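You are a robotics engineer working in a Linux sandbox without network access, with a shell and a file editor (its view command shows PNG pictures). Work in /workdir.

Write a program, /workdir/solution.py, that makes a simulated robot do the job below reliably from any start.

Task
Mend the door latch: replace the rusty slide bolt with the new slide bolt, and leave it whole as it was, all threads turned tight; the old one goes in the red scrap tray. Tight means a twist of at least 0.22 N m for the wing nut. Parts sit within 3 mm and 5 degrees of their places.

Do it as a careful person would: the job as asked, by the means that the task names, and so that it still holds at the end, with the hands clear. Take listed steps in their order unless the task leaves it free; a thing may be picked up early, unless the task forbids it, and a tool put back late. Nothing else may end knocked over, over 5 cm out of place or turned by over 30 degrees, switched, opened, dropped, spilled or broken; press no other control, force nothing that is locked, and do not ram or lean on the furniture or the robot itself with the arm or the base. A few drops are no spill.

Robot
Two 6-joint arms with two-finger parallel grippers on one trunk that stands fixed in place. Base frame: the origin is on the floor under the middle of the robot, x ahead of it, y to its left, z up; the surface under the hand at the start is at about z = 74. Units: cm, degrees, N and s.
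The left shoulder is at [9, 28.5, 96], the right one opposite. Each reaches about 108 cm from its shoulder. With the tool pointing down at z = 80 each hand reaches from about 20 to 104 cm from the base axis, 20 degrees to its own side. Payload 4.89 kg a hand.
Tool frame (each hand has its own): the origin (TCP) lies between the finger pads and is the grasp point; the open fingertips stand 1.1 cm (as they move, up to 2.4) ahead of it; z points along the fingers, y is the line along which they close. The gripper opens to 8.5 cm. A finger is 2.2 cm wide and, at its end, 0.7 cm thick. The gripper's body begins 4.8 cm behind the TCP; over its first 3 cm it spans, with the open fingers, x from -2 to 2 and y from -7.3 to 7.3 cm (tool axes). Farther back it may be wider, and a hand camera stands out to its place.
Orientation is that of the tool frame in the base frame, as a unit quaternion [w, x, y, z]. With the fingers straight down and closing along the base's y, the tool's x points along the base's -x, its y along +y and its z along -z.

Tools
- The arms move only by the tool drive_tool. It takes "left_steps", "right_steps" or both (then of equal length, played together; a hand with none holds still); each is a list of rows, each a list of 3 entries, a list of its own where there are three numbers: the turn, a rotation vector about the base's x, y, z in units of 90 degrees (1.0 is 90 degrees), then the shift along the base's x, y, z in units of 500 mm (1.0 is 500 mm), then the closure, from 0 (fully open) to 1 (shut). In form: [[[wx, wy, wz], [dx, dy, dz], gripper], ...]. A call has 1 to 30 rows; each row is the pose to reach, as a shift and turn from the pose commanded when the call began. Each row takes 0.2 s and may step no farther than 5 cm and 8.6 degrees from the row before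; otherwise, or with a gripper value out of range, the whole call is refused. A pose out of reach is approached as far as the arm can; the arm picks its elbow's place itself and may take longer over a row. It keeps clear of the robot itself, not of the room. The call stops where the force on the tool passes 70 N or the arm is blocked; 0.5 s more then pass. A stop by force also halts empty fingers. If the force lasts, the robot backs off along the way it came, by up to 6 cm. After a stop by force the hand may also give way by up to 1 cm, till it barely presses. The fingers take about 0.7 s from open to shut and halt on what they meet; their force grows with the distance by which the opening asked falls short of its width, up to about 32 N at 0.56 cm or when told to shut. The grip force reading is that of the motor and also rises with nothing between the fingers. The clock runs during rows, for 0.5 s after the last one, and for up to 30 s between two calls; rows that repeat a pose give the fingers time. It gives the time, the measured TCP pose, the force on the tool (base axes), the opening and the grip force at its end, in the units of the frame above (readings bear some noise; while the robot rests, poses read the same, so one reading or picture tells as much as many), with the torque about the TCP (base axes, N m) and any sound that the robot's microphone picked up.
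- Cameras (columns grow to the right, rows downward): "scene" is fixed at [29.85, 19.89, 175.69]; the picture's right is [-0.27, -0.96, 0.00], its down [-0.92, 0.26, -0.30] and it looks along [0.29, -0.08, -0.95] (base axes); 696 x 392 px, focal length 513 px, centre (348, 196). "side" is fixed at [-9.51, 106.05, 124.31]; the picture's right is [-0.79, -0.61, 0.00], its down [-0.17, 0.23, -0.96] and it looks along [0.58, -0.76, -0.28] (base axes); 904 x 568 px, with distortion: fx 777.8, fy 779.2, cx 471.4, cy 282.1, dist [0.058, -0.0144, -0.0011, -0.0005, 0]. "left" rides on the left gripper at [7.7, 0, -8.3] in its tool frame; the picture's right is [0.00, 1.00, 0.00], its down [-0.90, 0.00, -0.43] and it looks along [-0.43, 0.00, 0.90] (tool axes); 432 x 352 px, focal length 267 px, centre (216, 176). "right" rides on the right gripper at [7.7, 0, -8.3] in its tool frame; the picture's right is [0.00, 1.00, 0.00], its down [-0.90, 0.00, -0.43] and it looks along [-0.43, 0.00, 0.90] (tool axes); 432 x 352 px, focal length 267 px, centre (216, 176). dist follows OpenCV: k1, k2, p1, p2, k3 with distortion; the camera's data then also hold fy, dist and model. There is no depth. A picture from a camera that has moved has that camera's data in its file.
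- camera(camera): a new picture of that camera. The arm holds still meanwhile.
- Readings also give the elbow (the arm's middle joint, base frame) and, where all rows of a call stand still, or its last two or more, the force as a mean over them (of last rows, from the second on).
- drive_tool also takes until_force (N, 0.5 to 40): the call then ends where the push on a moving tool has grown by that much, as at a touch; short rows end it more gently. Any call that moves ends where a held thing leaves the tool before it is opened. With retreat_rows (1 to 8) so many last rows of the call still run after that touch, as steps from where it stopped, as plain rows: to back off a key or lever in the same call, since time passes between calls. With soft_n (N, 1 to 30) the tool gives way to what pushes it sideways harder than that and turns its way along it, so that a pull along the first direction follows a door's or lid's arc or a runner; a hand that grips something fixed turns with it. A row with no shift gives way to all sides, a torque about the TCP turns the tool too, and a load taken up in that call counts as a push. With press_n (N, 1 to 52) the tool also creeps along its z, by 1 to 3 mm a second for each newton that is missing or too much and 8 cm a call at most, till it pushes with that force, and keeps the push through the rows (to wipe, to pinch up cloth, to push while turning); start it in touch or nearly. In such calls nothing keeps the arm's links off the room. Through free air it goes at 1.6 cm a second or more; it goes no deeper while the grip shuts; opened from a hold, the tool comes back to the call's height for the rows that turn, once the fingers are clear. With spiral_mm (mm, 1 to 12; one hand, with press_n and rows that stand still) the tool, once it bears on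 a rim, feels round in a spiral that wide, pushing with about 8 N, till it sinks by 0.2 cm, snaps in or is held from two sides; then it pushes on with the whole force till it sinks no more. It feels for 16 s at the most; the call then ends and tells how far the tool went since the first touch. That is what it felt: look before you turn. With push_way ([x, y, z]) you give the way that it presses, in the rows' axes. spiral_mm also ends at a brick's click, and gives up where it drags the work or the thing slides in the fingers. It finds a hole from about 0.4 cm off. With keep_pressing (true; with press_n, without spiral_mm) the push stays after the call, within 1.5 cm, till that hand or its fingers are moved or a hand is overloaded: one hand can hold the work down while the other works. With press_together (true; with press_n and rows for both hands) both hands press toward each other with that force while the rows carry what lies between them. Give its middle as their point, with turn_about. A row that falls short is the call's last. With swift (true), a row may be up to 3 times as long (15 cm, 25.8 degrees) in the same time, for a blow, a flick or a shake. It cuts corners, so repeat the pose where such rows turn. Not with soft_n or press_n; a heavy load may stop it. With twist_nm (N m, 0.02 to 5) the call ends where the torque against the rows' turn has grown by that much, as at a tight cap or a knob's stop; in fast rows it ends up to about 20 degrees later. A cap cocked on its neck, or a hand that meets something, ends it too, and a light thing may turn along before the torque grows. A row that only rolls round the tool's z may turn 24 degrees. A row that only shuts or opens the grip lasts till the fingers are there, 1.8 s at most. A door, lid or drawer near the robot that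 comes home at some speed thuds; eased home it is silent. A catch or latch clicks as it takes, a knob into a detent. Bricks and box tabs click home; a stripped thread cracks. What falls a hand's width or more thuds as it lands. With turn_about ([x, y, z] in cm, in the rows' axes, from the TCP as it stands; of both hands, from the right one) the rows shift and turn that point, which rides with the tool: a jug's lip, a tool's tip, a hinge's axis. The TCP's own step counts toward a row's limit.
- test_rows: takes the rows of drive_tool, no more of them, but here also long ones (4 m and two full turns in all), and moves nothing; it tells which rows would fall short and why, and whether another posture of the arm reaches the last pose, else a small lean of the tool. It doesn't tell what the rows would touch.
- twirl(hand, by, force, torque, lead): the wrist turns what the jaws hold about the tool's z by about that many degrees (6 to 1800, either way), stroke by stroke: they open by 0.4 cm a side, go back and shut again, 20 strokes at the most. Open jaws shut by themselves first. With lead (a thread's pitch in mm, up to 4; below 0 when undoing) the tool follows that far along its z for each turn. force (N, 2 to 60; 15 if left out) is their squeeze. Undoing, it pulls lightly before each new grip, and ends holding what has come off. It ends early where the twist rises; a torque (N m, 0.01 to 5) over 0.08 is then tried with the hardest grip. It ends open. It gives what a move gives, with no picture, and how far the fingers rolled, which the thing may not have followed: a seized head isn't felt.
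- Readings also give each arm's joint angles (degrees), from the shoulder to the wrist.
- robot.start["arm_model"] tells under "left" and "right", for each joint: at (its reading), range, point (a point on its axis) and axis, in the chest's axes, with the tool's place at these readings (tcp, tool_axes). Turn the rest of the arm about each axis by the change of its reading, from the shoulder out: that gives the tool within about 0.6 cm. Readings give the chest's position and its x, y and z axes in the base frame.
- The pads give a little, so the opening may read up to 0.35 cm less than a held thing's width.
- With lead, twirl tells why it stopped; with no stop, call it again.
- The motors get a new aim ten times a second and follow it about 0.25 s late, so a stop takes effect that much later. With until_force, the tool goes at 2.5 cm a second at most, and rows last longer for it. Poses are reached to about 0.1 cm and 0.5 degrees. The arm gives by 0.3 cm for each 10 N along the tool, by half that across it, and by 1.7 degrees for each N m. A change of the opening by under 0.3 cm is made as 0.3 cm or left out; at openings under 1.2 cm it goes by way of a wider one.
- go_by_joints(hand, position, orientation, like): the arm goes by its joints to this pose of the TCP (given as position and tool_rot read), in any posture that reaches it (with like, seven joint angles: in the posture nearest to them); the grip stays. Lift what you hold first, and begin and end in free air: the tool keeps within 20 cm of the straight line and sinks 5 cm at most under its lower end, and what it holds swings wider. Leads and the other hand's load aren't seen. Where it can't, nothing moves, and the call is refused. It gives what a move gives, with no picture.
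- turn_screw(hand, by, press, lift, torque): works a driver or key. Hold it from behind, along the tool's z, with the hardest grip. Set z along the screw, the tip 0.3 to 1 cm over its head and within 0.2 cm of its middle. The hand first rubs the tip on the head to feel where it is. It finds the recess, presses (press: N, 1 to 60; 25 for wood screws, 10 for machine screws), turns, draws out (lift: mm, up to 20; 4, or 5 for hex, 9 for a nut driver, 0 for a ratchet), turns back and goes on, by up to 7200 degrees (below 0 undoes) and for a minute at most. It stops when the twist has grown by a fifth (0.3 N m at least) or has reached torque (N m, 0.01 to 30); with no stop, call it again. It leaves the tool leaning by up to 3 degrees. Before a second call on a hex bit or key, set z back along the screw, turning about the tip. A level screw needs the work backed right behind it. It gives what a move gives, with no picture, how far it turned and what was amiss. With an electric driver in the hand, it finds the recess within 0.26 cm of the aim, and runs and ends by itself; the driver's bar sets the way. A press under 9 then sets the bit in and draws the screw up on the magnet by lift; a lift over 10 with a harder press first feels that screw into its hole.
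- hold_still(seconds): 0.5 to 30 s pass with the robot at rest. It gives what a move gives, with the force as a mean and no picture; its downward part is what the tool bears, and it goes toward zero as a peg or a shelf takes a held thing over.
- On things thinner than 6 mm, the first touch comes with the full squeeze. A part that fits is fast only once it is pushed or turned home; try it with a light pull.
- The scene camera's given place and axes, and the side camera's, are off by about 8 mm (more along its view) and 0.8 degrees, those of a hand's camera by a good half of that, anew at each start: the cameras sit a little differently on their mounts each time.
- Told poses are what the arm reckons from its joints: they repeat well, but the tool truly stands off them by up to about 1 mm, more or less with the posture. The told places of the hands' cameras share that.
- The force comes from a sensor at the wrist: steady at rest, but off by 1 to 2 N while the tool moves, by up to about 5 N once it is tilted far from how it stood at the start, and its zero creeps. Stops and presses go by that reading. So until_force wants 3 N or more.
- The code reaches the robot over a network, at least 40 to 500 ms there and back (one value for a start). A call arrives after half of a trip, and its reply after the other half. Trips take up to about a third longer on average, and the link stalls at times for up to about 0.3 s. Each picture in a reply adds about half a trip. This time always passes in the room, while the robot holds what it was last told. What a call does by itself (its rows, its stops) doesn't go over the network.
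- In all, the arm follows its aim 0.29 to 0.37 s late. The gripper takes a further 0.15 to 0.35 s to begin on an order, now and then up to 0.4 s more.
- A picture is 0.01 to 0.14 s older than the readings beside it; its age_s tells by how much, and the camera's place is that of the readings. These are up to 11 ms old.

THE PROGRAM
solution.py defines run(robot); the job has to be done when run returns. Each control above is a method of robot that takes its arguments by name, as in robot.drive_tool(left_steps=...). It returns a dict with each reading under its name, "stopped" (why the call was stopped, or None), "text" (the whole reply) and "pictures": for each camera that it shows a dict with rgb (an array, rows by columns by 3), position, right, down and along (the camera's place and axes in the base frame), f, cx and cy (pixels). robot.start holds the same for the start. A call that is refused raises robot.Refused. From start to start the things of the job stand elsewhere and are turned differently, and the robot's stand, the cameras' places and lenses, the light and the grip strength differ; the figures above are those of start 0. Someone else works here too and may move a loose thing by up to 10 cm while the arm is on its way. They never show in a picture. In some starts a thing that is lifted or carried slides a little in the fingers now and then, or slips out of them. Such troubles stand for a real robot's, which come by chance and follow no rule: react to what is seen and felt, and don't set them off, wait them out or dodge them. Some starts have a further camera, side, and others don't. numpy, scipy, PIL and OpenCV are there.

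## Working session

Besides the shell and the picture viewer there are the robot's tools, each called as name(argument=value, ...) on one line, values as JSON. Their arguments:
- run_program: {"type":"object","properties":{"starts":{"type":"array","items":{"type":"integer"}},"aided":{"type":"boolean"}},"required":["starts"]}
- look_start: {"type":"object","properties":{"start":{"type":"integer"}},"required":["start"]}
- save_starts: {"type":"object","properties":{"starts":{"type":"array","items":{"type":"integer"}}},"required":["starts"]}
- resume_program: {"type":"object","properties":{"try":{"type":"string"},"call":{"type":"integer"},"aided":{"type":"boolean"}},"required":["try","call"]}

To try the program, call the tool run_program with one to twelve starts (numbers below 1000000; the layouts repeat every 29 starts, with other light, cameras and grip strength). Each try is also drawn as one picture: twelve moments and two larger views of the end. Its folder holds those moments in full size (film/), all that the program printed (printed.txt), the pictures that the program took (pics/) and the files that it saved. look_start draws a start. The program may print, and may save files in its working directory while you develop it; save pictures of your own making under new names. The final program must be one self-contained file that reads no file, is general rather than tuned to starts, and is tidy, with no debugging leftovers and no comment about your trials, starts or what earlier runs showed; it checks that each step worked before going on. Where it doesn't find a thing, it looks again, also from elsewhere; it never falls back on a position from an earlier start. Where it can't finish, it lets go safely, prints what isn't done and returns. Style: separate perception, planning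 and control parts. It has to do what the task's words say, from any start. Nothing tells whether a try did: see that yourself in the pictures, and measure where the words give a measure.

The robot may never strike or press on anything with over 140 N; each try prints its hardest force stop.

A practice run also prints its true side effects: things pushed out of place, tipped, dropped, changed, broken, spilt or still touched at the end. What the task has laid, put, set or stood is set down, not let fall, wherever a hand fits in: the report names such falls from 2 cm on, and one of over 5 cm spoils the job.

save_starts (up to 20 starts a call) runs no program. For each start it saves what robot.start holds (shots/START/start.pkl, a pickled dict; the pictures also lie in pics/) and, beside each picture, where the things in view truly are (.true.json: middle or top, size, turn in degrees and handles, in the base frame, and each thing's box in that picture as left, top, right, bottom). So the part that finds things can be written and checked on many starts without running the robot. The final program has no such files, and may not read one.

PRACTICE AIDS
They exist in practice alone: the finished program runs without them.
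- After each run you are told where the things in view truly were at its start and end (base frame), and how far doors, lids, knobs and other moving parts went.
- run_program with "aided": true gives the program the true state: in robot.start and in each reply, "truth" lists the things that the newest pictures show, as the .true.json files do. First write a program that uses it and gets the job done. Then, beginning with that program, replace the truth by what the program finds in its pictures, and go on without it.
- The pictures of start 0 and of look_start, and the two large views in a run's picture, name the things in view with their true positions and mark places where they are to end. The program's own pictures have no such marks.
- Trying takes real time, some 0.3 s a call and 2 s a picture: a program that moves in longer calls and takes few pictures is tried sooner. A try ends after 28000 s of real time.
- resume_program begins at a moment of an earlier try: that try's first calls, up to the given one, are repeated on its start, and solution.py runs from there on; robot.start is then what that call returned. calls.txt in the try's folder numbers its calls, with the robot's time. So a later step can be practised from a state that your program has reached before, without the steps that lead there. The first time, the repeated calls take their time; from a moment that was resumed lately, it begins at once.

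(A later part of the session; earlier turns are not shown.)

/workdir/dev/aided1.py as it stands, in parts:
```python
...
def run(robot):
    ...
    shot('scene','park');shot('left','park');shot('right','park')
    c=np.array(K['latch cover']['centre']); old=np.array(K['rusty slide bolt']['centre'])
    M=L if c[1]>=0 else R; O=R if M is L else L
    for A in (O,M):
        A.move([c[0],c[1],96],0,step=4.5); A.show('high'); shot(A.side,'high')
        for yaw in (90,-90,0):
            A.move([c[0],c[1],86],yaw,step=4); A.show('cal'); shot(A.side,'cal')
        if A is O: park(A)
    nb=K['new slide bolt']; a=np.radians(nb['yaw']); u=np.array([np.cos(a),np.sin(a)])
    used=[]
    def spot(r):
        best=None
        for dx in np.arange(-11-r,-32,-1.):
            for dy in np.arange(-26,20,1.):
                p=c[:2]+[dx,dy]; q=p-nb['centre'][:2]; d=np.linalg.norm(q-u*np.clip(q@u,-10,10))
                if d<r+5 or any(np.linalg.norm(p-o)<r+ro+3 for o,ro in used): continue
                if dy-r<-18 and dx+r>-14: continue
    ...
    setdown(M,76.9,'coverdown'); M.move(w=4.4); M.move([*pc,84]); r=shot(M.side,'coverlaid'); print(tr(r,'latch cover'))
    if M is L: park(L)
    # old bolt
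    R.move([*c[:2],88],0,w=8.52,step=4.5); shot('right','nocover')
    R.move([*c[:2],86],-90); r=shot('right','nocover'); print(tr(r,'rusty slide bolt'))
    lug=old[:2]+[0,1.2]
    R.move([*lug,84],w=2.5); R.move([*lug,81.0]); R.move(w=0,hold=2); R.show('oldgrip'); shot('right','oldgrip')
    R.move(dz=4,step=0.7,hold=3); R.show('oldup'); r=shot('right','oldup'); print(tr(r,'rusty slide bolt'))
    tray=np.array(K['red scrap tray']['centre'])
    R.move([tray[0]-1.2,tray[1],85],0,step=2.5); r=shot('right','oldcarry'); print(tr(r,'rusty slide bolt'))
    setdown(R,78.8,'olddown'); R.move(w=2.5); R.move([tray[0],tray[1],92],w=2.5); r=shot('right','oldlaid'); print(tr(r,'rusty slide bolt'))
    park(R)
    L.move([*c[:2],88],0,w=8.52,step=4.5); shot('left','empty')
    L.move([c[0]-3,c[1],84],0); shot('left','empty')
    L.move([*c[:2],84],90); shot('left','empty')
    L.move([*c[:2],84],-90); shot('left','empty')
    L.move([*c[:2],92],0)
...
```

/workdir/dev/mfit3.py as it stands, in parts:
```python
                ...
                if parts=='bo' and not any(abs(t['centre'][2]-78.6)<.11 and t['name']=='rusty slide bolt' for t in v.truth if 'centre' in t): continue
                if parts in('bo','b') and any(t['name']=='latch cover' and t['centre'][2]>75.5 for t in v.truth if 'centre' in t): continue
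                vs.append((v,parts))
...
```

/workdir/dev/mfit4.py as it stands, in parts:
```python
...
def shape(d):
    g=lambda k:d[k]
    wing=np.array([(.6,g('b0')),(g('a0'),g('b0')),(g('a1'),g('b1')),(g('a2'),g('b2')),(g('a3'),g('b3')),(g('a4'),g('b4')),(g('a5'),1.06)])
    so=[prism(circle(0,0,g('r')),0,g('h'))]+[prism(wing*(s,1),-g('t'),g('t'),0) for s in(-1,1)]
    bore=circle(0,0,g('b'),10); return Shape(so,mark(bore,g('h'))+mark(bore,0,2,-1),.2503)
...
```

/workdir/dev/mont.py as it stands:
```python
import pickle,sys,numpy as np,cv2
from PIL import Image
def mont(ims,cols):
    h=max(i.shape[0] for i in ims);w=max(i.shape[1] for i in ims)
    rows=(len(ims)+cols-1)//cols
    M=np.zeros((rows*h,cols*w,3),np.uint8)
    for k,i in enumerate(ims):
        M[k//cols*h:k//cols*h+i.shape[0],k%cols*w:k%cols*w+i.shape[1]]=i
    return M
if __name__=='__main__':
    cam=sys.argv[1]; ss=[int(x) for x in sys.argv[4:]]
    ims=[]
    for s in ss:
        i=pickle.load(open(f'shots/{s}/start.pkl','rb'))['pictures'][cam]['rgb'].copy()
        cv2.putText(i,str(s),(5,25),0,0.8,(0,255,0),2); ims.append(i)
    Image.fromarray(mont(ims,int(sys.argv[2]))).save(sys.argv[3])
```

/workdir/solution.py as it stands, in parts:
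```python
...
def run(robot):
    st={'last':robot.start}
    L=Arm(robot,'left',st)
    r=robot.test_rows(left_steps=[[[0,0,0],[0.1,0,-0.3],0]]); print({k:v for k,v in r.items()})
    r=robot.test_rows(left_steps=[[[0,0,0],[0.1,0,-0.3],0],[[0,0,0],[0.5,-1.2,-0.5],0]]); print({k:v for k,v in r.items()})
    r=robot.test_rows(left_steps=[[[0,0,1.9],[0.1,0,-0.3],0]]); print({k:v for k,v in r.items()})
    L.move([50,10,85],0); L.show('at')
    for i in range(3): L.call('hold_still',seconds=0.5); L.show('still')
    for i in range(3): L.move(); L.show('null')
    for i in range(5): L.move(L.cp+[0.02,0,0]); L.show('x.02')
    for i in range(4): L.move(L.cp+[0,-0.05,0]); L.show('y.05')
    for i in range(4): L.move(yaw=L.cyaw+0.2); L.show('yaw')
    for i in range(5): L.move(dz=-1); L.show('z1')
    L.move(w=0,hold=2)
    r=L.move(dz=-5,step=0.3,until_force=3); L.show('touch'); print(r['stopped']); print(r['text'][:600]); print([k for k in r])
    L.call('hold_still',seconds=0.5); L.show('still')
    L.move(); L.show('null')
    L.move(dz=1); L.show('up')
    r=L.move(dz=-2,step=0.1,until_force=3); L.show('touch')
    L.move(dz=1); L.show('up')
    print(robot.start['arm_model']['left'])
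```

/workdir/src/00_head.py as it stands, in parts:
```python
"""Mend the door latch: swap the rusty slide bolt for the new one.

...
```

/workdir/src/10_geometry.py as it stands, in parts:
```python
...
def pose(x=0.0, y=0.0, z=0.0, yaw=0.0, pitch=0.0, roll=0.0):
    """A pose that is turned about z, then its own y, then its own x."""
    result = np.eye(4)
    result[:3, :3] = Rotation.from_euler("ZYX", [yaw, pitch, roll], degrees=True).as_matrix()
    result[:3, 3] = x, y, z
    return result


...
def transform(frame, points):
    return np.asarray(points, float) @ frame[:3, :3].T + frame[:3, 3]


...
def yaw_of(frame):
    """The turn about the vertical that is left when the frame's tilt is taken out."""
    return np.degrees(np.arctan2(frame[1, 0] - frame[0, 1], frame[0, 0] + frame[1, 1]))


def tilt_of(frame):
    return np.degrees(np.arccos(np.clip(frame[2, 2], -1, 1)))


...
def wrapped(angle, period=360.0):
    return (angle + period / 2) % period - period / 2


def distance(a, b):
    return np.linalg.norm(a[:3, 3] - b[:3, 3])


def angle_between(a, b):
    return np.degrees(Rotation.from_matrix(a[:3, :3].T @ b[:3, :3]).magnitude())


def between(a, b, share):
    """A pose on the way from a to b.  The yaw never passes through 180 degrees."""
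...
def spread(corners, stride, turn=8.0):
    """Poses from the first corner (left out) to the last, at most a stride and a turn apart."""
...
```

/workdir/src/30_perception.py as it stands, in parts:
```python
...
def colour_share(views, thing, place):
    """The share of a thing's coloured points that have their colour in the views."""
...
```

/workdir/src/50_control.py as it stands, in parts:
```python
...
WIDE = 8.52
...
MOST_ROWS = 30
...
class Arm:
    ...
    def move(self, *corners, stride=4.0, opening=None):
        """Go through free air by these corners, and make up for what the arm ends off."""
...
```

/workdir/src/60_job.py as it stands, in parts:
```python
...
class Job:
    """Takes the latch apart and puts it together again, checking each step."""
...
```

```bash
cd /workdir; cat src/40_planning.py src/50_control.py
```

```text
# ---------------------------------------------------------------------------
# Planning: places, grasps and paths
# ---------------------------------------------------------------------------

CLEARANCE = 1.3
MOST_YAW = 125.0
# Behind the latch stands the instruction board.  Things swing only in front of this line.
FRONT_OF_LEAFLET = 8.0


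class Terrain:
    """How high the known things stand, each widened by a margin."""

    CELL = 0.2
    CORNER = np.array([0.0, -80.0])
    SIZE = np.array([600, 800])

    def __init__(self, things, margin):
        heights = np.full(self.SIZE, TABLE, np.float32)
        for thing in things:
            points = transform(thing.pose, thing.shape.surface)
            np.maximum.at(heights, self.cells(points), points[:, 2])
        width = 2 * round(margin / self.CELL) + 1
        self.heights = cv2.dilate(
            heights, cv2.getStructuringElement(cv2.MORPH_ELLIPSE, (width, width)))

    def cells(self, points):
        index = np.rint((points[:, :2] - self.CORNER) / self.CELL).astype(int)
        return tuple(np.clip(index, 0, self.SIZE - 1).T)

    def headroom(self, shape, place):
        """How far a shape at that place could sink before it touches."""
        points = transform(place, shape.surface)
        return (points[:, 2] - self.heights[self.cells(points)]).min()


class Place:
    """Where a thing is to go, and how it is set down there.

    It may first touch up to `gap` above its place; each of the `shifts` is one try.
    """

    gap = 1.0
    shifts = [(0, 0, 0)] * 2
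    most_lean = 50.0
    exact = False

    def __init__(self, kit, thing):
        self.kit, self.thing = kit, thing
        self.anchor = kit.board

    def offsets(self):
        """The poses, relative to the anchor, in which the thing may be set down; best first."""
        raise NotImplementedError

    def holds(self):
        """Whether the thing is there."""
        raise NotImplementedError


class Seat(Place):
    """A part's own place on the latch."""

    gap = 0.4
    shifts = [(0, 0, 0)] + [(x, y, 0) for x, y in [*circle(0, 0, 0.07, 4), *circle(0, 0, 0.14, 6)]]
    exact = True

    def __init__(self, kit, thing, offset):
        super().__init__(kit, thing)
        self.offset = offset

    @property
    def pose(self):
        return self.anchor.pose @ self.offset

    def offsets(self):
        return [self.offset]

    def holds(self, tolerance=0.17):
        return (distance(self.thing.pose, self.pose) < tolerance
                and angle_between(self.thing.pose, self.pose) < 2.5)


class Stud(Seat):
    """A wing nut's place.  The nut is set down on the start of the thread."""

    gap = 0.25
    most_lean = 5.0

    def __init__(self, kit, nut, side):
        super().__init__(kit, nut, pose(side * STUD_OFFSET, 0, NUT_SEAT))
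        self.tight = False

    def offsets(self):
        return [raised(self.offset, THREAD_START - NUT_SEAT) @ pose(yaw=yaw) for yaw in (0, 180)]

    def carries(self):
        """Whether the nut is on this stud at all."""
        local = inverse(self.pose) @ self.thing.pose
        return np.hypot(*local[:2, 3]) < 0.4 and abs(local[2, 3]) < 1.2 and tilt_of(local) < 15

    def holds(self, tolerance=0.2):
        return self.tight and distance(self.thing.pose, self.pose) < tolerance


class Scrap(Place):
    """The floor of the scrap tray."""

    def __init__(self, kit, thing):
        super().__init__(kit, thing)
        self.anchor = kit.tray

    def offsets(self):
        return [pose(z=TRAY_FLOOR, yaw=yaw) for yaw in (90, -90)]

    def holds(self):
        corners = transform(inverse(self.anchor.pose) @ self.thing.pose, self.thing.shape.corners)
        return np.all(np.abs(corners[:, :2]) < (12.9, 7.4)) and corners[:, 2].min() < 1.0


class Spot(Place):
    """Free table in front of the latch, near a wished point and away from shunned ones."""

    def __init__(self, kit, thing, wish, shunned=()):
        super().__init__(kit, thing)
        self.wish, self.shunned = wish, shunned

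    def offsets(self):
        room = max(np.hypot(*self.thing.shape.corners[:, :2].T).max() + 1.5, 5.0)
        taken = np.vstack([transform(inverse(self.anchor.pose) @ other.pose, other.shape.points)
                           for other in self.kit.besides(self.thing)] + list(self.shunned))
        points = patch(np.arange(-31, -12), np.arange(-26, 27), 0)
        gaps = np.array([np.hypot(*(taken - point)[:, :2].T).min() for point in points])
        costs = np.hypot(*(points[:, :2] - self.wish).T) + 100 * np.maximum(room - gaps, 0)
        return [pose(*points[costs.argmin()], yaw) for yaw in (0, 45, -45, 90, -90, 135, -135, 180)]

    def holds(self):
        corners = transform(inverse(self.anchor.pose) @ self.thing.pose, self.thing.shape.corners)
        return (tilt_of(self.thing.pose) < 4 and abs(self.thing.pose[2, 3] - TABLE) < 0.2
                and corners[:, 0].max() < -10.0)


def transfers(place, grasps, picking=True):
    """The ways to bring a thing to a place, as (grasp, offset, hand poses); best first."""
    thing, ways = place.thing, []
    terrain = Terrain(place.kit.besides(thing), 0.3)
    for rank, offset in enumerate(place.offsets()):
        for grasp in grasps:
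            put = place.anchor.pose @ offset @ grasp.hand
            hands = [thing.pose @ grasp.hand, put] if picking else [put]
            if tilt_of(put) <= place.most_lean and all(
                    abs(yaw_of(hand)) <= MOST_YAW and tilt_of(hand) <= Place.most_lean
                    for hand in hands):
                cost = grasp.drawback + 3 * rank + sum(
                    0.5 * tilt_of(hand) + 0.1 * max(abs(yaw_of(hand)) - 80, 0) for hand in hands)
                ways.append((cost, grasp, offset, hands))
    for _, grasp, offset, hands in sorted(ways, key=lambda way: way[0]):
        if all(terrain.headroom(gripper_shape(opening, True), hand) > 0.05
               for opening in (grasp.width, grasp.opening) for hand in hands):
            yield grasp, offset, hands


def route(start, goal, front):
    """The corners of a way that turns and goes sideways only at x up to `front`."""
    return [start, *(nudged(end, (min(front - end[0, 3], 0), 0, 0)) for end in (start, goal)), goal]


def carrying_path(kit, thing, held, width, start, goal):
    """Hand poses from above start to above goal that keep the held thing low, but clear."""
    terrain = Terrain(kit.besides(thing), 1.5)
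    gripper = gripper_shape(width, True)
    middle = pose(*transform(held, thing.shape.middle))
    front = kit.board.pose[0, 3] + FRONT_OF_LEAFLET - thing.shape.radius
    corners = route(start @ middle, goal @ middle, front)
    hands = [start] + [frame @ inverse(middle) for frame in spread(corners, 1.5, 6)]
    hands = [raised(hand, CLEARANCE - min(terrain.headroom(thing.shape, hand @ held),
                                          terrain.headroom(gripper, hand))) for hand in hands]
    heights, index = np.array([hand[2, 3] for hand in hands]), np.arange(len(hands))
    return [raised(hand, (heights - 1.5 * np.abs(index - k)).max() - heights[k])
            for k, hand in enumerate(hands)]


# ---------------------------------------------------------------------------
# Control: one arm
#
# The hand's frame is the tool's, turned over: its z points up along the
# fingers, and at yaw 0 its camera is on the robot's side.
# ---------------------------------------------------------------------------

WIDE = 8.52
SHUT = 0.0
MOST_ROWS = 30


class Setback(Exception):
    """A step went wrong, and may be tried again."""


class Arm:
    """Drives one arm, and keeps track of the pose and opening that it was last told."""

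    def __init__(self, robot, side):
        self.robot, self.side = robot, side
        self.readings = robot.start
        self.mount = Mount()
        self.aim, self.opening = self.hand, WIDE

    @property
    def hand(self):
        w, x, y, z = self.readings[f"{self.side}_tool_rot"]
        hand = pose(*self.readings[f"{self.side}_position"])
        hand[:3, :3] = Rotation.from_quat([x, y, z, w]).as_matrix() @ np.diag([-1, 1, -1])
        return hand

    @property
    def width(self):
        return self.readings[f"{self.side}_width"]

    @property
    def twist(self):
        return self.readings[f"{self.side}_moment"][2]

    def look(self):
        picture = self.robot.camera(camera=self.side)["pictures"][self.side]
        return View(picture, self.mount, self.hand, self.width)

    def rows(self, poses, opening):
        closure = float(np.clip(1 - opening / WIDE, 0, 1))
        rows, before = [], np.zeros(3)
        for goal in poses:
            turn = Rotation.from_matrix(goal[:3, :3] @ self.aim[:3, :3].T).as_rotvec(degrees=True)
            if np.linalg.norm(turn - before) > 270:
                turn *= 1 - 360 / np.linalg.norm(turn)
            before = turn
            shift = goal[:3, 3] - self.aim[:3, 3]
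            rows.append([(turn / 90).tolist(), (shift / 50).tolist(), closure])
        return rows

    def reaches(self, goal):
        rows = self.rows([between(self.aim, goal, 0.5), goal], self.opening)
        return "fall short" not in self.robot.test_rows(**{f"{self.side}_steps": rows})["text"]

    def drive(self, *legs, **limits):
        """Play legs of (poses, opening).  Returns why the robot stopped on the way, or None."""
        steps = [(goal, opening) for poses, opening in legs for goal in poses]
        for first in range(0, len(steps), MOST_ROWS):
            poses, openings = zip(*steps[first:first + MOST_ROWS])
            rows = [[turn, shift, self.rows([self.aim], opening)[0][2]]
                    for (turn, shift, _), opening in zip(self.rows(poses, WIDE), openings)]
            self.readings = self.robot.drive_tool(**{f"{self.side}_steps": rows}, **limits)
            self.opening = openings[-1]
            if self.readings["stopped"]:
                hand, line = self.hand, spread([self.aim, *poses], 0.03, 0.4)
                self.aim = min([self.aim, *line],
                               key=lambda p: distance(p, hand) + 0.05 * angle_between(p, hand))
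                return self.readings["stopped"]
            self.aim = poses[-1]
        return None

    def move(self, *corners, stride=4.0, opening=None):
        """Go through free air by these corners, and make up for what the arm ends off."""
        opening = self.opening if opening is None else opening
        for _ in range(3):
            poses = spread([self.aim, *corners], stride)
            stopped = self.drive((poses + poses[-1:], opening))
            if stopped:
                raise Setback(stopped)
            off = self.hand[:3, 3] - self.aim[:3, 3]
            if np.linalg.norm(off) < 0.17 and angle_between(self.hand, self.aim) < 1.0:
                self.aim = nudged(self.aim, 0.3 * off,
                                  (0, 0, 0.3 * np.radians(yaw_of(self.hand) - yaw_of(self.aim))))
                return
            self.aim, corners = self.hand, corners[-1:]

    def feel(self, goal, force, stride):
        """Go straight to a pose, but stop at that much force.  Tells whether it stopped."""
        poses = spread([self.aim, goal], stride)
        return self.drive((poses, self.opening), until_force=force) is not None

    def set_opening(self, opening):
        self.drive(([self.aim] * 3, opening))

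    def holds(self, width):
        return self.opening == SHUT and abs(self.width - width) < 0.25
```

```bash
cd /workdir; cat src/60_job.py
```

```text
# ---------------------------------------------------------------------------
# The job
# ---------------------------------------------------------------------------

TRAVEL_HEIGHT = TABLE + 14.0
HIGH = TABLE + 31.0
HOVER = 4.0
NUT_GRIP = 2.72
CLEAR_OF_WINGS = 4.8
TIGHT = 0.45
ATTEMPTS = 7


class Failure(Exception):
    """The job can't go on."""


class Hands:
    """The two arms, of which one works while the other waits at the side."""

    def __init__(self, robot, kit):
        self.robot, self.kit = robot, kit
        self.arms = {side: Arm(robot, side) for side in ("left", "right")}
        self.latch_for = {}
        self.arm = None

    def use(self, side):
        """Each arm has its own idea of the latch's place, since each reckons a little off."""
        if self.arm is not self.arms[side]:
            self.park()
            self.arm = self.arms[side]
            self.kit.board.pose = self.latch_for.get(side, self.kit.board.pose)
        return self.arm

    def use_for(self, y):
        return self.use("left" if y > -1.0 else "right")

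    def park(self):
        if self.arm is not None:
            self.travel(pose(42, 50 if self.arm.side == "left" else -50, HIGH), WIDE)
            self.arm = None

    @property
    def front(self):
        board = self.kit.board.pose
        return np.inf if board is None else board[0, 3] + FRONT_OF_LEAFLET - 2

    def travel(self, goal, opening):
        """Bring the empty hand up, over and down to a pose."""
        arm = self.arm
        if arm.aim[2, 3] < TRAVEL_HEIGHT - 0.5:
            arm.move(raised(arm.aim, TRAVEL_HEIGHT - arm.aim[2, 3]))
        above = raised(goal, max(TRAVEL_HEIGHT - goal[2, 3], 0))
        arm.move(*route(arm.aim, above, self.front), goal, opening=opening)

    def look_from(self, x, y, z, yaw):
        """A view from there, or from as near as the arm gets while clear of the leaflet."""
        shoulder = np.array([0.0, 40.0 if self.arm.side == "left" else -40.0])
        back = shoulder - (x, y)
        for step in range(0, 30, 2):
            spot = (x, y) + step * back / np.linalg.norm(back)
            goal = pose(*spot, np.clip(TRAVEL_HEIGHT + 2 * (spot[0] - self.front), z, HIGH), yaw)
            if self.arm.reaches(goal):
                break
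        self.travel(goal, WIDE)
        return self.arm.look()


class Finder:
    """Moves the cameras about to find the things."""

    def __init__(self, hands):
        self.hands, self.kit = hands, hands.kit

    def hints(self, thing, centre, radius):
        """Where the scene camera suggests that a thing lies, likeliest first."""
        views = [View(self.hands.robot.camera(camera="scene")["pictures"]["scene"])]
        others = self.kit.besides(thing)
        places = [fit(views, thing, place, others, FLAT, (4, 3, 2)) for place in
                  search(views, thing, others, centre, radius, turns_of(thing), (TABLE,) * 2, 0.6)]
        places = [place for place in places if place[0, 3] < self.hands.front + 18]
        return sorted(places, key=lambda place: -support(views, thing, place, others)
                      - 0.3 * colour_share(views, thing, place))[:3]

    def survey(self):
        """Find the latch, the tray and the new bolt, and learn how the hands' cameras sit."""
        hands, kit = self.hands, self.kit
        for side in hands.arms:
            hands.use(side)
        hands.park()
        hints = self.hints(kit.shut_latch, (65, 0), 35)
        tray_hints = self.hints(kit.tray, (65, 0), 50)
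        grid = [pose(x, y) for x in (70, 50) for y in (0, 20, -20)]
        if not any(self.measure_latch(guess) for guess in hints + grid):
            raise Failure("the latch was not found")
        hands.park()
        bolt_hints = self.hints(kit.new_bolt, kit.board.pose[:2, 3] - (5, 0), 50)
        self.locate(kit.tray, tray_hints)
        self.locate(kit.new_bolt, bolt_hints)

    def measure_latch(self, guess):
        hands, kit, latch = self.hands, self.kit, self.kit.shut_latch
        x, y = guess[:2, 3]
        hands.use_for(y)
        views = [hands.look_from(x - 4, y, HIGH, 0)]
        starts = search(views, latch, (), (x, y), 14, turns_of(latch), (TABLE,) * 2, 0.3, keep=4)
        _, place = best_fit(views, latch, starts, (), FLAT)
        if place is None or colour_share(views, latch, place) < 0.5:
            return False
        kit.board.pose = place
        for side in sorted(hands.arms, key=lambda side: side != hands.arm.side):
            arm = hands.use(side)
            arm.mount.error, views = np.eye(4), []
            x, y = place[:2, 3]
            for dx, dy, dz, yaw in ((0, 0, 8, 0), (-2, -6, 0, 0), (-2, 6, 0, 0), (0, 0, 0, 90),
                                    (0, 0, 0, -90)):
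                views.append(hands.look_from(x + dx, y + dy, TRAVEL_HEIGHT + dz, yaw))
                place = fit(views, latch, place, (), FLAT, (14, 10, 7, 5, 3, 2), arm.mount)
            if support(views, latch, place) < 0.55:
                kit.board.pose, hands.latch_for = None, {}
                return False
            kit.board.pose = hands.latch_for[side] = place
        kit.cover.pose = place @ pose(z=COVER_SEAT)
        kit.old_bolt.pose = place @ pose(0, BOLT_Y, BOLT_SEAT)
        for nut, side in zip(kit.nuts, (-1, 1)):
            nut.pose = place @ pose(side * STUD_OFFSET, 0, NUT_SEAT)
        return True

    def locate(self, thing, hints=None):
        """Measure a thing's pose: where it should be, and failing that all over the table."""
        for guess in [thing.pose] if hints is None else hints:
            if self.confirm(thing, guess):
                return
        last = (self.kit.board.pose if thing.pose is None else thing.pose)[:2, 3]
        grid = patch((-26, -12, 2), range(-42, 43, 14), 0)[:, :2] + self.kit.board.pose[:2, 3]
        for centre in sorted([last, *grid], key=lambda point: np.linalg.norm(point - last)):
            self.hands.use_for(centre[1])
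            views = [self.hands.look_from(*centre, TABLE + 24, yaw) for yaw in (-45, 45)]
            found = recognise(views, thing, self.kit.besides(thing), centre)
            if found is not None and self.confirm(thing, found):
                return
        raise Failure(f"the {thing.name} was not found")

    def confirm(self, thing, guess):
        """Look at a guessed pose from two sides; follow the thing if it lies farther off."""
        hands, kit = self.hands, self.kit
        for _ in range(3):
            x, y, _ = transform(guess, thing.shape.middle)
            if hands.arm is None or not hands.arm.reaches(pose(x - 6, y, TRAVEL_HEIGHT)):
                hands.use_for(y)
            height = max(TRAVEL_HEIGHT, TABLE + 1.4 * thing.shape.radius)
            across = wrapped(yaw_of(guess), 180)
            views = [hands.look_from(x, y, height, yaw)
                     for yaw in (across - np.copysign(75, across), across)]
            found = recognise(views, thing, kit.besides(thing), (x, y), guess)
            if found is None:
                return False
            thing.pose = found
            if distance(found, guess) < 3 and abs(wrapped(yaw_of(found) - across, 180)) < 25:
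                self.check_latch(views)
                return True
            guess = found
        return True

    def check_latch(self, views):
        """Correct the latch's place for the arm's present posture, if the views show it well."""
        board = self.kit.board
        if np.hypot(*(self.hands.arm.hand - board.pose)[:2, 3]) < 8:
            others = self.kit.besides(board)
            score, place = best_fit(views, board, [self.hands.latch_for[self.hands.arm.side]],
                                    others, SLIGHT, (4, 3, 2))
            if score > LIKELY:
                board.pose = place


class Wrench:
    """Turns a wing nut on its stud by half turns, with the fingers on its hub."""

    def __init__(self, arm, stud, height):
        self.arm, self.stud, self.height = arm, stud, height

    def hand_at(self, yaw):
        return pose(*self.stud.pose[:2, 3], TABLE + self.height + NUT_GRIP, yaw)

    def grip_again(self, yaw):
        """Let go, roll to that yaw and grip the hub."""
        arm = self.arm
        level = self.hand_at(yaw_of(arm.aim))
        rolls = spread([level, self.hand_at(yaw)], 1, 23)
        stopped = arm.drive(([arm.aim, level], CLEAR_OF_WINGS), (rolls, CLEAR_OF_WINGS),
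                            (rolls[-1:] * 2, SHUT))
        if stopped or not 1.3 < arm.width < 2.3:
            raise Setback(stopped or "the wing nut is not between the fingers")

    def turn(self, yaw, step=23, **limits):
        """Turn the gripped nut to that yaw.  Tells whether the turn was stopped."""
        arm = self.arm
        start = yaw_of(arm.aim)
        rolls = spread([arm.aim, arm.aim @ pose(yaw=yaw - start)], 1, step)
        stopped = arm.drive((rolls, SHUT), **limits)
        risen = (yaw_of(arm.aim) - start) / 360 * THREAD_PITCH
        self.height = np.clip(self.height + risen, NUT_SEAT, THREAD_START + 0.1)
        return stopped is not None

    def on_thread(self):
        """Whether the gripped nut stays on under a light pull."""
        before = self.arm.aim
        stays = self.arm.feel(raised(before, 0.4), 4, 0.1)
        stays = stays or self.arm.hand[2, 3] < before[2, 3] + 0.2
        self.arm.drive(([before], SHUT))
        return stays

    def undo(self):
        """Unscrew the gripped nut; it ends in the fingers, off its thread."""
        for _ in range(24):
            self.turn(90)
            if self.height > THREAD_START - 0.01 and not self.on_thread():
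                return
            self.grip_again(-90)
        raise Setback("the wing nut does not come off")

    def start(self, held):
        """Catch the thread with the held nut, which rests on it.  Tells whether it caught."""
        arm = self.arm
        axis = pose(*(arm.aim @ held)[:3, 3], yaw_of(arm.aim))
        hand = inverse(axis) @ arm.aim
        for press in (0.12, 0.18, 0.24):
            back, ahead = (pose(*axis[:3, 3], yaw) for yaw in (90, -90))
            corners = [arm.aim @ inverse(hand), back, raised(back, -press), raised(ahead, -press)]
            arm.drive(([frame @ hand for frame in spread(corners, 1, 8)], SHUT), twist_nm=0.3)
            if self.on_thread():
                return True
        return False

    def do_up(self):
        """Screw the started nut down and tighten it.  Tells whether it got tight."""
        for _ in range(20):
            self.grip_again(90)
            near_seat = self.height < NUT_SEAT + 0.2
            if self.turn(-90, 8 if near_seat else 23, twist_nm=0.2) and self.tighten():
                return True
        return False

    def tighten(self):
        """Turn on in small steps till the twist stays high enough, or turns out to be low."""
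        arm = self.arm
        for _ in range(80):
            if yaw_of(arm.aim) < -95:
                self.grip_again(yaw_of(arm.aim) + 180)
            self.turn(yaw_of(arm.aim) - 3)
            twists = [arm.twist]
            while len(twists) < 3 and np.mean(twists) > TIGHT:
                arm.set_opening(SHUT)
                twists.append(arm.twist)
            if np.mean(twists) > TIGHT:
                return True
            if yaw_of(arm.aim) < -90 and abs(arm.twist) < 0.1:
                return False
        return False


class Job:
    """Takes the latch apart and puts it together again, checking each step."""

    def __init__(self, robot):
        self.kit = kit = Kit()
        self.hands = Hands(robot, kit)
        self.finder = Finder(self.hands)
        self.studs = [Stud(kit, nut, side) for nut, side in zip(kit.nuts, (-1, 1))]
        self.channel = Seat(kit, kit.new_bolt, pose(0, BOLT_Y, BOLT_SEAT))
        self.cover_seat = Seat(kit, kit.cover, pose(z=COVER_SEAT))
        self.wishes = {kit.nuts[0]: (-14, -14), kit.nuts[1]: (-21, -15), kit.cover: (-19, 0),
                       kit.old_bolt: (-20, -20), kit.new_bolt: (-20, 20)}
        self.held = None

    def steps(self):
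        return [("finding the things", self.finder.survey),
                ("taking off the wing nuts", self.take_off_nuts),
                ("taking off the cover", self.take_off_cover),
                ("putting the rusty bolt in the tray", self.scrap_old_bolt),
                ("fitting the new bolt and the cover", self.fit_bolt_and_cover),
                ("tightening the wing nuts", self.put_on_nuts),
                ("checking the latch", self.check)]

    def take_off_nuts(self):
        for nut in self.kit.nuts:
            self.bring(self.spot(nut))

    def take_off_cover(self):
        self.bring(self.spot(self.kit.cover))

    def scrap_old_bolt(self):
        self.finder.locate(self.kit.old_bolt)
        self.bring(Scrap(self.kit, self.kit.old_bolt))

    def fit_bolt_and_cover(self):
        for _ in range(3):
            self.bring(self.channel)
            self.bring(self.cover_seat)
            self.finder.locate(self.kit.new_bolt)
            if self.channel.holds(0.25):
                return
            self.take_off_cover()
        raise Failure("the new bolt does not stay in its place")

    def put_on_nuts(self):
        for stud in self.studs:
            self.bring(stud)

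    def check(self):
        for seat in (self.cover_seat, self.channel):
            self.finder.locate(seat.thing)
            if not seat.holds(0.3):
                raise Failure(f"the {seat.thing.name} has shifted")

    def spot(self, thing, shunned=()):
        return Spot(self.kit, thing, self.wishes[thing], shunned)

    def bring(self, place):
        """Bring a thing to a place, from wherever it is or falls, till it is seen there."""
        thing = place.thing
        for attempt in range(ATTEMPTS + 1):
            try:
                self.use_arm_for(place)
                if place.anchor is self.kit.tray:
                    self.finder.locate(place.anchor)
                self.finder.locate(thing)
                if place.holds():
                    return
                if attempt < ATTEMPTS:
                    self.use_arm_for(place)
                    self.transfer(place)
            except Setback as setback:
                print(f"{thing.name}: {setback}")
            self.let_go()
        raise Failure(f"the {thing.name} did not get to its place")

    def use_arm_for(self, place):
        y = place.anchor.pose[1, 3]
        if place.thing is self.kit.new_bolt or place.thing is self.kit.old_bolt:
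            y = (y + place.thing.middle[1]) / 2
        self.hands.use_for(y)

    def plan(self, place, grasps, picking=True):
        """The best grasp and offset for a transfer that the arm can reach, or None."""
        for grasp, offset, hands in itertools.islice(transfers(place, grasps, picking), 25):
            if all(self.hands.arm.reaches(raised(hand, HOVER)) for hand in hands):
                return grasp, offset
        return None

    def transfer(self, place):
        """One go at it.  A thing that can't go straight there is first laid on the table."""
        thing = place.thing
        way = None if place.exact and tilt_of(thing.pose) > 5 else self.plan(place, thing.grasps)
        if way is None:
            place = self.spot(thing)
            way = self.plan(place, thing.grasps)
        if way is None:
            raise Setback("there is no way to grip it")
        grasp, offset = way
        self.pick(thing, grasp)
        shunned = []
        while not self.put(place, grasp, offset):
            if isinstance(place, Spot):
                shunned.append(offset[:3, 3])
            place = self.spot(thing, shunned)
            way = self.plan(place, [grasp], picking=False)
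            if way is None or len(shunned) > 2:
                raise Setback("there is no room to set it down")
            offset = way[1]

    def pick(self, thing, grasp):
        """Grip a thing, and unscrew it if it is a nut on a stud."""
        arm, others = self.hands.arm, self.kit.besides(thing)
        self.hands.travel(thing.pose @ grasp.hand @ pose(z=HOVER), grasp.opening)
        play = (0.3, 0.3, 1e-4, 1e-4, 1e-4, 3)
        score, seen = best_fit([arm.look()], thing, [thing.pose], others, play, (5, 3, 2))
        if score < LIKELY - 0.1 or distance(seen, thing.pose) > 0.5:
            raise Setback("it is no longer where it was")
        thing.pose = seen

        stud = next((stud for stud in self.studs if stud.thing is thing and stud.carries()), None)
        hand = thing.pose @ grasp.hand
        if stud:
            stud.tight, wrench = False, Wrench(arm, stud, thing.pose[2, 3] - TABLE)
            hand = wrench.hand_at(yaw_of(hand))
        arm.move(hand @ pose(z=HOVER - 1))
        if arm.feel(hand, 5, 0.4):
            grasp.drawback += 10
            raise Setback("the fingers met something on their way down")
        arm.set_opening(SHUT)
        if not arm.holds(grasp.width):
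            grasp.drawback += 10
            raise Setback("the fingers missed it")

        if stud:
            wrench.undo()
            self.held = inverse(grasp.hand)
        else:
            aside = transform(inverse(arm.hand) @ thing.pose, grasp.pinch)[1]
            centred = nudged(thing.pose, -aside * arm.hand[:3, 1])
            score, seen = best_fit([arm.look()], thing, [centred], others, play, (5, 3, 2))
            self.held = inverse(arm.hand) @ (seen if score > LIKELY else centred)
        thing.pose = arm.hand @ self.held

    def expect_in_hand(self, thing, grasp):
        thing.pose = self.hands.arm.hand @ self.held
        if not self.hands.arm.holds(grasp.width):
            self.held = None
            raise Setback("it slipped out of the fingers")

    def carry(self, thing, grasp, goal):
        """Lift the held thing and take it to just above a pose."""
        arm = self.hands.arm
        path = carrying_path(self.kit, thing, self.held, grasp.width, arm.aim,
                             goal @ inverse(self.held))
        try:
            if arm.feel(path[0], 14, 0.5):
                raise Setback("it is stuck")
            arm.move(*path)
        finally:
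            self.expect_in_hand(thing, grasp)

    def put(self, place, grasp, offset):
        """Carry the held thing to a place and lower it in.  Tells whether it got there."""
        arm, thing = self.hands.arm, place.thing
        self.carry(thing, grasp, place.anchor.pose @ offset)
        for shift in place.shifts:
            view = arm.look()
            score, seen = pose_in_hand(view, thing, thing.pose, arm.hand)
            if score > LIKELY:
                thing.pose, self.held = seen, inverse(arm.hand) @ seen
            elif place.exact:
                return False
            self.finder.check_latch([view])
            if colour_share([view], place.anchor, place.anchor.pose) < 0.5 and isinstance(place, Scrap):
                return False

            goal = nudged(place.anchor.pose @ offset, shift)
            hand = goal @ inverse(self.held)
            try:
                arm.move(raised(hand, arm.aim[2, 3] - hand[2, 3]))
                touched = arm.feel(raised(hand, -0.8), 3, 0.2)
            finally:
                self.expect_in_hand(thing, grasp)
            if touched and thing.pose[2, 3] < goal[2, 3] + place.gap and self.fasten(place):
                self.held = None
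                return True
            arm.move(raised(arm.aim, 0.9))
            self.expect_in_hand(thing, grasp)
        return False

    def fasten(self, place):
        """Screw a nut on and tighten it; other things need nothing.  Tells whether it stays."""
        if isinstance(place, Stud):
            wrench = Wrench(self.hands.arm, place, THREAD_START - THREAD_PITCH / 2)
            if not wrench.start(self.held):
                return False
            self.held, place.thing.pose = None, place.pose
            place.tight = wrench.do_up()
            place.thing.pose = wrench.hand_at(yaw_of(self.hands.arm.aim) - 90) @ pose(z=-NUT_GRIP)
        return True

    def let_go(self):
        """Set down whatever is held, open the fingers and draw them back."""
        arm = self.hands.arm
        if arm is None or arm.opening == WIDE:
            return
        if self.held is not None:
            arm.feel(raised(arm.aim, -10), 3, 0.3)
            self.held = None
        if arm.opening == SHUT:
            arm.set_opening(max(arm.width + 1.5, 2.5))
        arm.drive((spread([arm.aim, arm.aim @ pose(z=HOVER)], 1.5), arm.opening))


def run(robot):
    job = Job(robot)
    steps = job.steps()
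    try:
        while steps:
            steps[0][1]()
            steps.pop(0)
        print("The latch is mended.")
    except (Failure, Setback, robot.Refused) as trouble:
        print(f"Stopped: {trouble}.  Not done: {'; '.join(name for name, _ in steps)}.")
    try:
        job.let_go()
        job.hands.park()
    except (Setback, robot.Refused) as trouble:
        print(f"The hand could not be parked: {trouble}.")
```

```bash
cd /workdir; cat dev/off.py; cat dev/pk.py; ls runs; ls runs/010_start0 | head -20; cat dev/lib1.py | head -80
```

```text
import sys,pickle,glob,time,json,numpy as np,cv2
from PIL import Image
sys.path.insert(0,'dev')
from mont import mont
for f in sorted(glob.glob('src/[0-3]*.py')): exec(compile(open(f).read(),f,'exec'))
np.set_printoptions(precision=2,suppress=True,linewidth=200)
def hand_of(st,side):
    q=st[side+'_tool_rot']; H=pose(*st[side+'_position']); H[:3,:3]=Rotation.from_quat([*q[1:],q[0]]).as_matrix()@np.diag([-1,1,-1]); return H
def load(f,mount=None):
    d=pickle.load(open(f,'rb')); side,p=list(d['pictures'].items())[0]
    if side=='scene': v=View(p)
    else: v=View(p,mount,hand_of(d['state'],side),d['state'][side+'_width']); v.hand=hand_of(d['state'],side)
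    v.truth=d.get('truth'); v.name=f; return v
def true(v,name,shape):
    o=[]
    for t in v.truth:
        if t['name']==name and 'centre' in t: o.append(pose(*t['centre'],t['yaw']+90)@pose(*-shape.middle))
    return o
def show(P): return '(%.2f %.2f %.2f y%.1f t%.1f)'%(*P[:3,3],yaw_of(P),tilt_of(P))
def draw(v,items=(),sc=1.5,mask=True,label=None):
    im=cv2.resize(v.rgb.astype(np.uint8),None,fx=sc,fy=sc,interpolation=cv2.INTER_CUBIC)
    if mask:
        m=cv2.resize(v.free,im.shape[1::-1],interpolation=0); cs,_=cv2.findContours(m,cv2.RETR_LIST,cv2.CHAIN_APPROX_NONE); cv2.drawContours(im,cs,-1,(255,0,255),1)
    for th,P in items:
        _,px,n,w=v.seen_edges(th,P,[])
        for a,b in zip(px,n):
            t=np.array([-b[1],b[0]])*1.5; cv2.line(im,tuple((((a-t+.5)*sc-.5)*16).astype(int)),tuple((((a+t+.5)*sc-.5)*16).astype(int)),(0,255,255),1,cv2.LINE_AA,4)
    cv2.putText(im,label or v.name.split('start')[-1][:-4],(5,18),0,0.55,(0,255,0),2)
    return im
def save(ims,cols,out='v/a.png'): Image.fromarray(mont(ims,cols)).save(out)
STARTS=[0,5,10,11,14,16,19,21,31,44]
def files(s,pat): return sorted(glob.glob(f'runs/010_start{s}/*{pat}*.pkl'))
def mounts(s):
    M=pickle.load(open('dev/mounts.pkl','rb')); o={}
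    for side in 'lr': o[side]=Mount(); o[side].error=M[s,side][0]; o[side].latch=M[s,side][1]
    return o
def ld(s,pat,i=0):
    f=files(s,pat)[i]; return load(f,mounts(s).get(f[-5]))
def err(P,T,sym=360):
    return '[%.2f %.2f %.2f y%.1f t%.1f]'%(*(P[:3,3]-T[:3,3]),wrapped(yaw_of(P)-yaw_of(T),sym),tilt_of(P))
import pickle,sys,numpy as np,cv2
from PIL import Image
sys.path.insert(0,'dev')
from mont import mont
# usage: pk.py out cols scale files...
ims=[]
for f in sys.argv[4:]:
    if f.endswith('.pkl'):
        d=pickle.load(open(f,'rb')); i=(list(d['pictures'].values())[0] if 'pictures' in d else d)['rgb']
    else: i=np.array(Image.open(f).convert('RGB'))
    sc=float(sys.argv[3]); i=cv2.resize(i,None,fx=sc,fy=sc,interpolation=cv2.INTER_CUBIC)
    cv2.putText(i,f.split('/')[-1][:-4],(5,20),0,0.6,(0,255,0),2); ims.append(i)
Image.fromarray(mont(ims,int(sys.argv[2]))).save(sys.argv[1])
003_start0
004_start0
005_start0
006_start0
007_start0
008_start0
009_start0
009_start1
009_start5
010_start0
010_start10
010_start11
010_start14
010_start16
010_start19
010_start21
010_start31
010_start44
010_start5
011_start0
01_park_s.pkl
02_park_l.pkl
03_park_r.pkl
04_high_r.pkl
05_cal_r.pkl
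06_cal_r.pkl
07_cal_r.pkl
08_high_l.pkl
09_cal_l.pkl
10_cal_l.pkl
11_cal_l.pkl
12_overnut_l.pkl
13_undo_l.pkl
14_undo_l.pkl
15_nutfree_l.pkl
16_nutup_l.pkl
17_nutlow_l.pkl
18_nutlaid_l.pkl
19_overnut_l.pkl
20_undo_l.pkl
import numpy as np, pickle, time
from scipy.spatial.transform import Rotation as Rot
np.set_printoptions(precision=2,suppress=True,linewidth=200)
DOWN=Rot.from_quat([0,1,0,0])
def rq(q): return Rot.from_quat([q[1],q[2],q[3],q[0]])
def down(yaw,tilt=0): return Rot.from_euler('z',yaw,degrees=True)*Rot.from_euler('y',tilt,degrees=True)*DOWN
class Arm:
    def __init__(s,robot,side,st,g=0.0):
        s.r=robot;s.side=side;s.st=st;s.g=g
        s.sync()
    def sync(s):
        s.cp=s.p; s.cyaw=s.yaw
    @property
    def p(s): return np.array(s.st['last'][s.side+'_position'],float)
    @property
    def R(s): return rq(s.st['last'][s.side+'_tool_rot'])
    @property
    def yaw(s): return (s.R*DOWN.inv()).as_euler('ZYX',degrees=True)[0]
    def rd(s,k): return s.st['last'][s.side+'_'+k]
    def call(s,name,**kw):
        r=getattr(s.r,name)(**kw); s.st['last']=r; return r
    def move(s,p=None,yaw=None,w=None,dz=0,step=3.0,ang=8.0,hold=0,**kw):
        if w is not None: s.g=float(np.clip(1-w/8.52,0,1))
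        p=(s.cp if p is None else np.array(p,float))+[0,0,dz]; yaw=s.cyaw if yaw is None else yaw
        while True:
            d=p-s.cp; a=yaw-s.cyaw
            n=max(1,int(np.ceil(max(np.linalg.norm(d)/step,abs(a)/ang))))
            m=min(n,30-hold)
            rows=[[[0,0,a*(i+1)/n/90],list(d*(i+1)/n/50),s.g] for i in range(m)]
            if m==n: rows+=[rows[-1]]*hold
            r=s.call('drive_tool',**{s.side+'_steps':rows},**kw)
            if r['stopped'] or 'press_n' in kw or 'soft_n' in kw:
                s.sync(); return r
            s.cp=s.cp+d*m/n; s.cyaw+=a*m/n
            if m==n: return r
    def show(s,tag=''):
        r=s.st['last']
        e=(s.R*DOWN.inv()).as_euler('ZYX',degrees=True)
        print(tag,'t',r['clock'],'p',s.p,'e',s.p-s.cp,'rot',e,'F',s.rd('ft_force'),'M',s.rd('moment'),'w',s.rd('width'),'gf',s.rd('grasp_force'),(r['stopped'] or '')[:70],extra(r))
def snap(robot,st,cam,name):
    r=robot.camera(camera=cam); r['state']={k:v for k,v in st['last'].items() if k!='pictures'}
    pickle.dump(r,open(name+'.pkl','wb')); return r
def extra(r):
    return ' | '.join(l for l in r['text'].split('\n') if not l.startswith(('left_','right_','chest','clock','left joints','right joints','stopped in')))
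def tr(r,name):
    return [(t['centre'],t['yaw'],t['tilt'],t['foot_top_z']) for t in r['truth'] if t['name']==name and 'centre' in t]
```

View /workdir/start0/pics/000_scene.png

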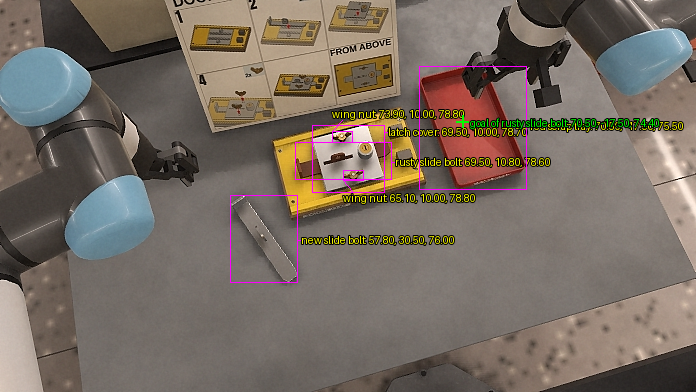

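```bash
cd /workdir; python3 - <<'E'
import re
p='src/50_control.py'; s=open(p).read()
old=s[s.index("    def rows(self, poses, opening):"):s.index("    def move(self")]
new='''    def rows(self, steps):
        """The robot's rows for steps of (pose, opening), as arguments of a call."""
        rows, before = [], np.zeros(3)
        for goal, opening in steps:
            turn = Rotation.from_matrix(goal[:3, :3] @ self.aim[:3, :3].T).as_rotvec(degrees=True)
            if np.linalg.norm(turn - before) > 270:
                turn *= 1 - 360 / np.linalg.norm(turn)
            before = turn
            shift = goal[:3, 3] - self.aim[:3, 3]
            rows.append([(turn / 90).tolist(), (shift / 50).tolist(), 1 - opening / WIDE])
        return {f"{self.side}_steps": rows}

    def reaches(self, goal):
        steps = [(between(self.aim, goal, share), self.opening) for share in (0.5, 1)]
        return "fall short" not in self.robot.test_rows(**self.rows(steps))["text"]

    def drive(self, *legs, **limits):
        """Play legs of (poses, opening).  Returns why the robot stopped on the way, or None."""
        steps = [(goal, opening) for poses, opening in legs for goal in poses]
        for first in range(0, len(steps), MOST_ROWS):
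            batch = steps[first:first + MOST_ROWS]
            self.readings = self.robot.drive_tool(**self.rows(batch), **limits)
            self.opening = batch[-1][1]
            if self.readings["stopped"]:
                hand, line = self.hand, spread([self.aim, *(goal for goal, _ in batch)], 0.03, 0.4)
                self.aim = min([self.aim, *line],
                               key=lambda p: distance(p, hand) + 0.05 * angle_between(p, hand))
                return self.readings["stopped"]
            self.aim = batch[-1][0]
        return None

'''
s=s.replace(old,new); open(p,'w').write(s)
p='src/60_job.py'; s=open(p).read()
s=s.replace("""            if colour_share([view], place.anchor, place.anchor.pose) < 0.5 and isinstance(place, Scrap):
""","""            if isinstance(place, Scrap) and colour_share([view], place.anchor, place.anchor.pose) < 0.5:
""")
open(p,'w').write(s)
E
cat > dev/wrap.py <<'E'


# ======================= practice wrapper (not part of the final program) ===================
import pickle as _pk, time as _tm, traceback as _tb
np.set_printoptions(precision=2, suppress=True, linewidth=200)
_LOG = open("log.txt", "w")
_S = dict(n=0, calls=0, truth={}, job=None, clock=0.0, drops=0)
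def _log(*a):
    print("[%d %.0f]" % (_S["calls"], _S["clock"]), *a, file=_LOG, flush=True)
def _sh(P):
    return "None" if P is None else "(%.2f %.2f %.2f y%.1f t%.1f)" % (*P[:3, 3], yaw_of(P), tilt_of(P))
_NAMES = {"wing nut": "wing nut", "cover": "latch cover", "rusty bolt": "rusty slide bolt", "new bolt": "new slide bolt", "scrap tray": "red scrap tray"}
def _vs(thing):
    out = ""
    best = None
    for t in _S["truth"].get(_NAMES.get(thing.name), []):
        if thing.pose is None: break
        d = thing.middle - t["centre"]
        if best is None or np.linalg.norm(d) < np.linalg.norm(best[0]): best = d, t
    if best: out = " err %s yaw %.1f truetilt %.1f" % (best[0], wrapped(yaw_of(thing.pose) - best[1]["yaw"] - 90, 180), best[1]["tilt"])
    return out
class _Proxy:
    def __init__(self, robot):
        self._r = robot; self.Refused = robot.Refused; self.start = robot.start; self._last = robot.start
    def _note(self, r):
        _S["calls"] += 1
        if "clock" in r: _S["clock"] = r["clock"]
        if r.get("truth"):
            new = {}
            for t in r["truth"]:
                if "centre" in t: new.setdefault(t["name"], []).append(t)
            _S["truth"] = new
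    def camera(self, camera):
        r = self._r.camera(camera=camera); self._note(r); _S["n"] += 1
        job = _S["job"]; kit = job.kit
        st = {k: v for k, v in self._last.items() if k not in ("pictures", "truth", "arm_model")}
        d = dict(pictures=r["pictures"], truth=r.get("truth"), state=st,
                 kit={k: getattr(kit, k).pose for k in ("board", "cover", "old_bolt", "new_bolt", "tray")}, nuts=[n.pose for n in kit.nuts],
                 mount=job.hands.arms[camera].mount.error.copy() if camera != "scene" else None, held=getattr(job, "held", None))
        who = [f.name for f in _tb.extract_stack()[-6:-1] if f.name not in ("look", "look_from", "<listcomp>", "wrapper")][-1]
        name = "%03d_%s_%s.pkl" % (_S["n"], who, camera[0])
        _pk.dump(d, open(name, "wb")); _log("   pic", name)
        return r
    def test_rows(self, **kw):
        r = self._r.test_rows(**kw); _S["calls"] += 1
        if "every row is in reach" not in r["text"]: _log("   test:", r["text"][:200].replace("\n", " "))
        return r
    def __getattr__(self, name):
        def call(**kw):
            try: r = getattr(self._r, name)(**kw)
            except self.Refused as e:
                _log("REFUSED", name, e, kw); raise
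            self._note(r); self._last = r
            side = "left" if "left_steps" in kw or kw.get("hand") == "left" else "right"
            rows = kw.get(side + "_steps", [])
            w, x, y, z = r[side + "_tool_rot"]; H = pose(*r[side + "_position"]); H[:3, :3] = Rotation.from_quat([x, y, z, w]).as_matrix() @ np.diag([-1, 1, -1])
            extra = " | ".join(l for l in r["text"].split("\n") if not l.startswith(("left_", "right_", "chest", "clock", "left joints", "right joints", "stopped in", "truth")))
            who = [f.name for f in _tb.extract_stack()[-5:-1] if f.name not in ("drive", "wrapper")]
            _log("    ", side[0], "<".join(who[::-1][:2]), len(rows), {k: v for k, v in kw.items() if not k.endswith("steps")} or "", _sh(H), "w%.2f" % r[side + "_width"],
                 "F", np.array(r[side + "_ft_force"]), "M", np.array(r[side + "_moment"]), (r["stopped"] or "")[:60], extra[:200])
            return r
        return call
def _trace(owner, name, after=None, before=None):
    f = owner[name] if isinstance(owner, dict) else getattr(owner, name)
    def wrapper(*a, **k):
        if before: before(*a, **k)
        t = _tm.process_time()
        try: r = f(*a, **k)
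        except Exception as e:
            _log(name, "raised", repr(e)); raise
        if after: _log(name, after(r, *a, **k), "cpu %.1f" % (_tm.process_time() - t))
        return r
    if isinstance(owner, dict): owner[name] = wrapper
    else: setattr(owner, name, wrapper)
_G = globals()
_trace(_G, "best_fit", lambda r, v, th, st, *a, **k: "  %s n%d %.2f %s" % (th.name, len(st), r[0], _sh(r[1])))
_trace(_G, "recognise", lambda r, v, th, *a, **k: "%s %s" % (th.name, _sh(r)))
_trace(_G, "pose_in_hand", lambda r, v, th, ex, hand: "%s %.2f %s expected %s%s" % (th.name, r[0], _sh(r[1]), _sh(ex), _vs(type("T", (), dict(name=th.name, pose=r[1], middle=transform(r[1], th.shape.middle)))) if r[1] is not None else ""))
_trace(Finder, "hints", lambda r, s, th, *a: "%s %s" % (th.name, [_sh(p) for p in r]))
_trace(Finder, "measure_latch", lambda r, s, g: "%s %s" % (r, {k: _sh(v) for k, v in s.hands.latch_for.items()}))
_trace(Finder, "locate", lambda r, s, th, *a: "%s %s%s" % (th.name, _sh(th.pose), _vs(th)))
_trace(Job, "plan", lambda r, s, place, *a, **k: "%s %s -> %s" % (type(place).__name__, place.thing.name, r and (_sh(r[0].hand), _sh(r[1]))))
_trace(Job, "pick", lambda r, s, th, g: "%s held %s%s" % (th.name, _sh(s.held), _vs(th)))
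_trace(Job, "put", lambda r, s, place, *a: "%s %s %s" % (place.thing.name, r, _sh(place.thing.pose)))
_trace(Job, "bring", lambda r, s, place: "=== %s %s done" % (place.thing.name, type(place).__name__))
for _n in ("undo", "start", "do_up", "tighten", "on_thread"):
    if hasattr(Wrench, _n): _trace(Wrench, _n, lambda r, s, *a: "%s h%.2f" % (r, s.height))
_init = Job.__init__
def _job_init(self, robot):
    _S["job"] = self; _init(self, robot)
Job.__init__ = _job_init
_run = run
def run(robot):
    try: _run(_Proxy(robot))
    except Exception:
        _log(_tb.format_exc()); print(_tb.format_exc()[-900:])
    print("calls", _S["calls"], "clock", _S["clock"], "pics", _S["n"])
E
cat > dev/mk.sh <<'E'
#!/bin/bash
cd /workdir
cat src/*.py > solution.py
if [ "$1" != final ]; then cat dev/wrap.py "$@" >> solution.py; fi
python3 -m py_compile solution.py && wc -l solution.py; rm -rf __pycache__
awk 'length>100{print FILENAME": "FNR}' src/*.py
E
chmod +x dev/mk.sh; dev/mk.sh
```

```text
1608 solution.py
src/60_job.py: 438
```

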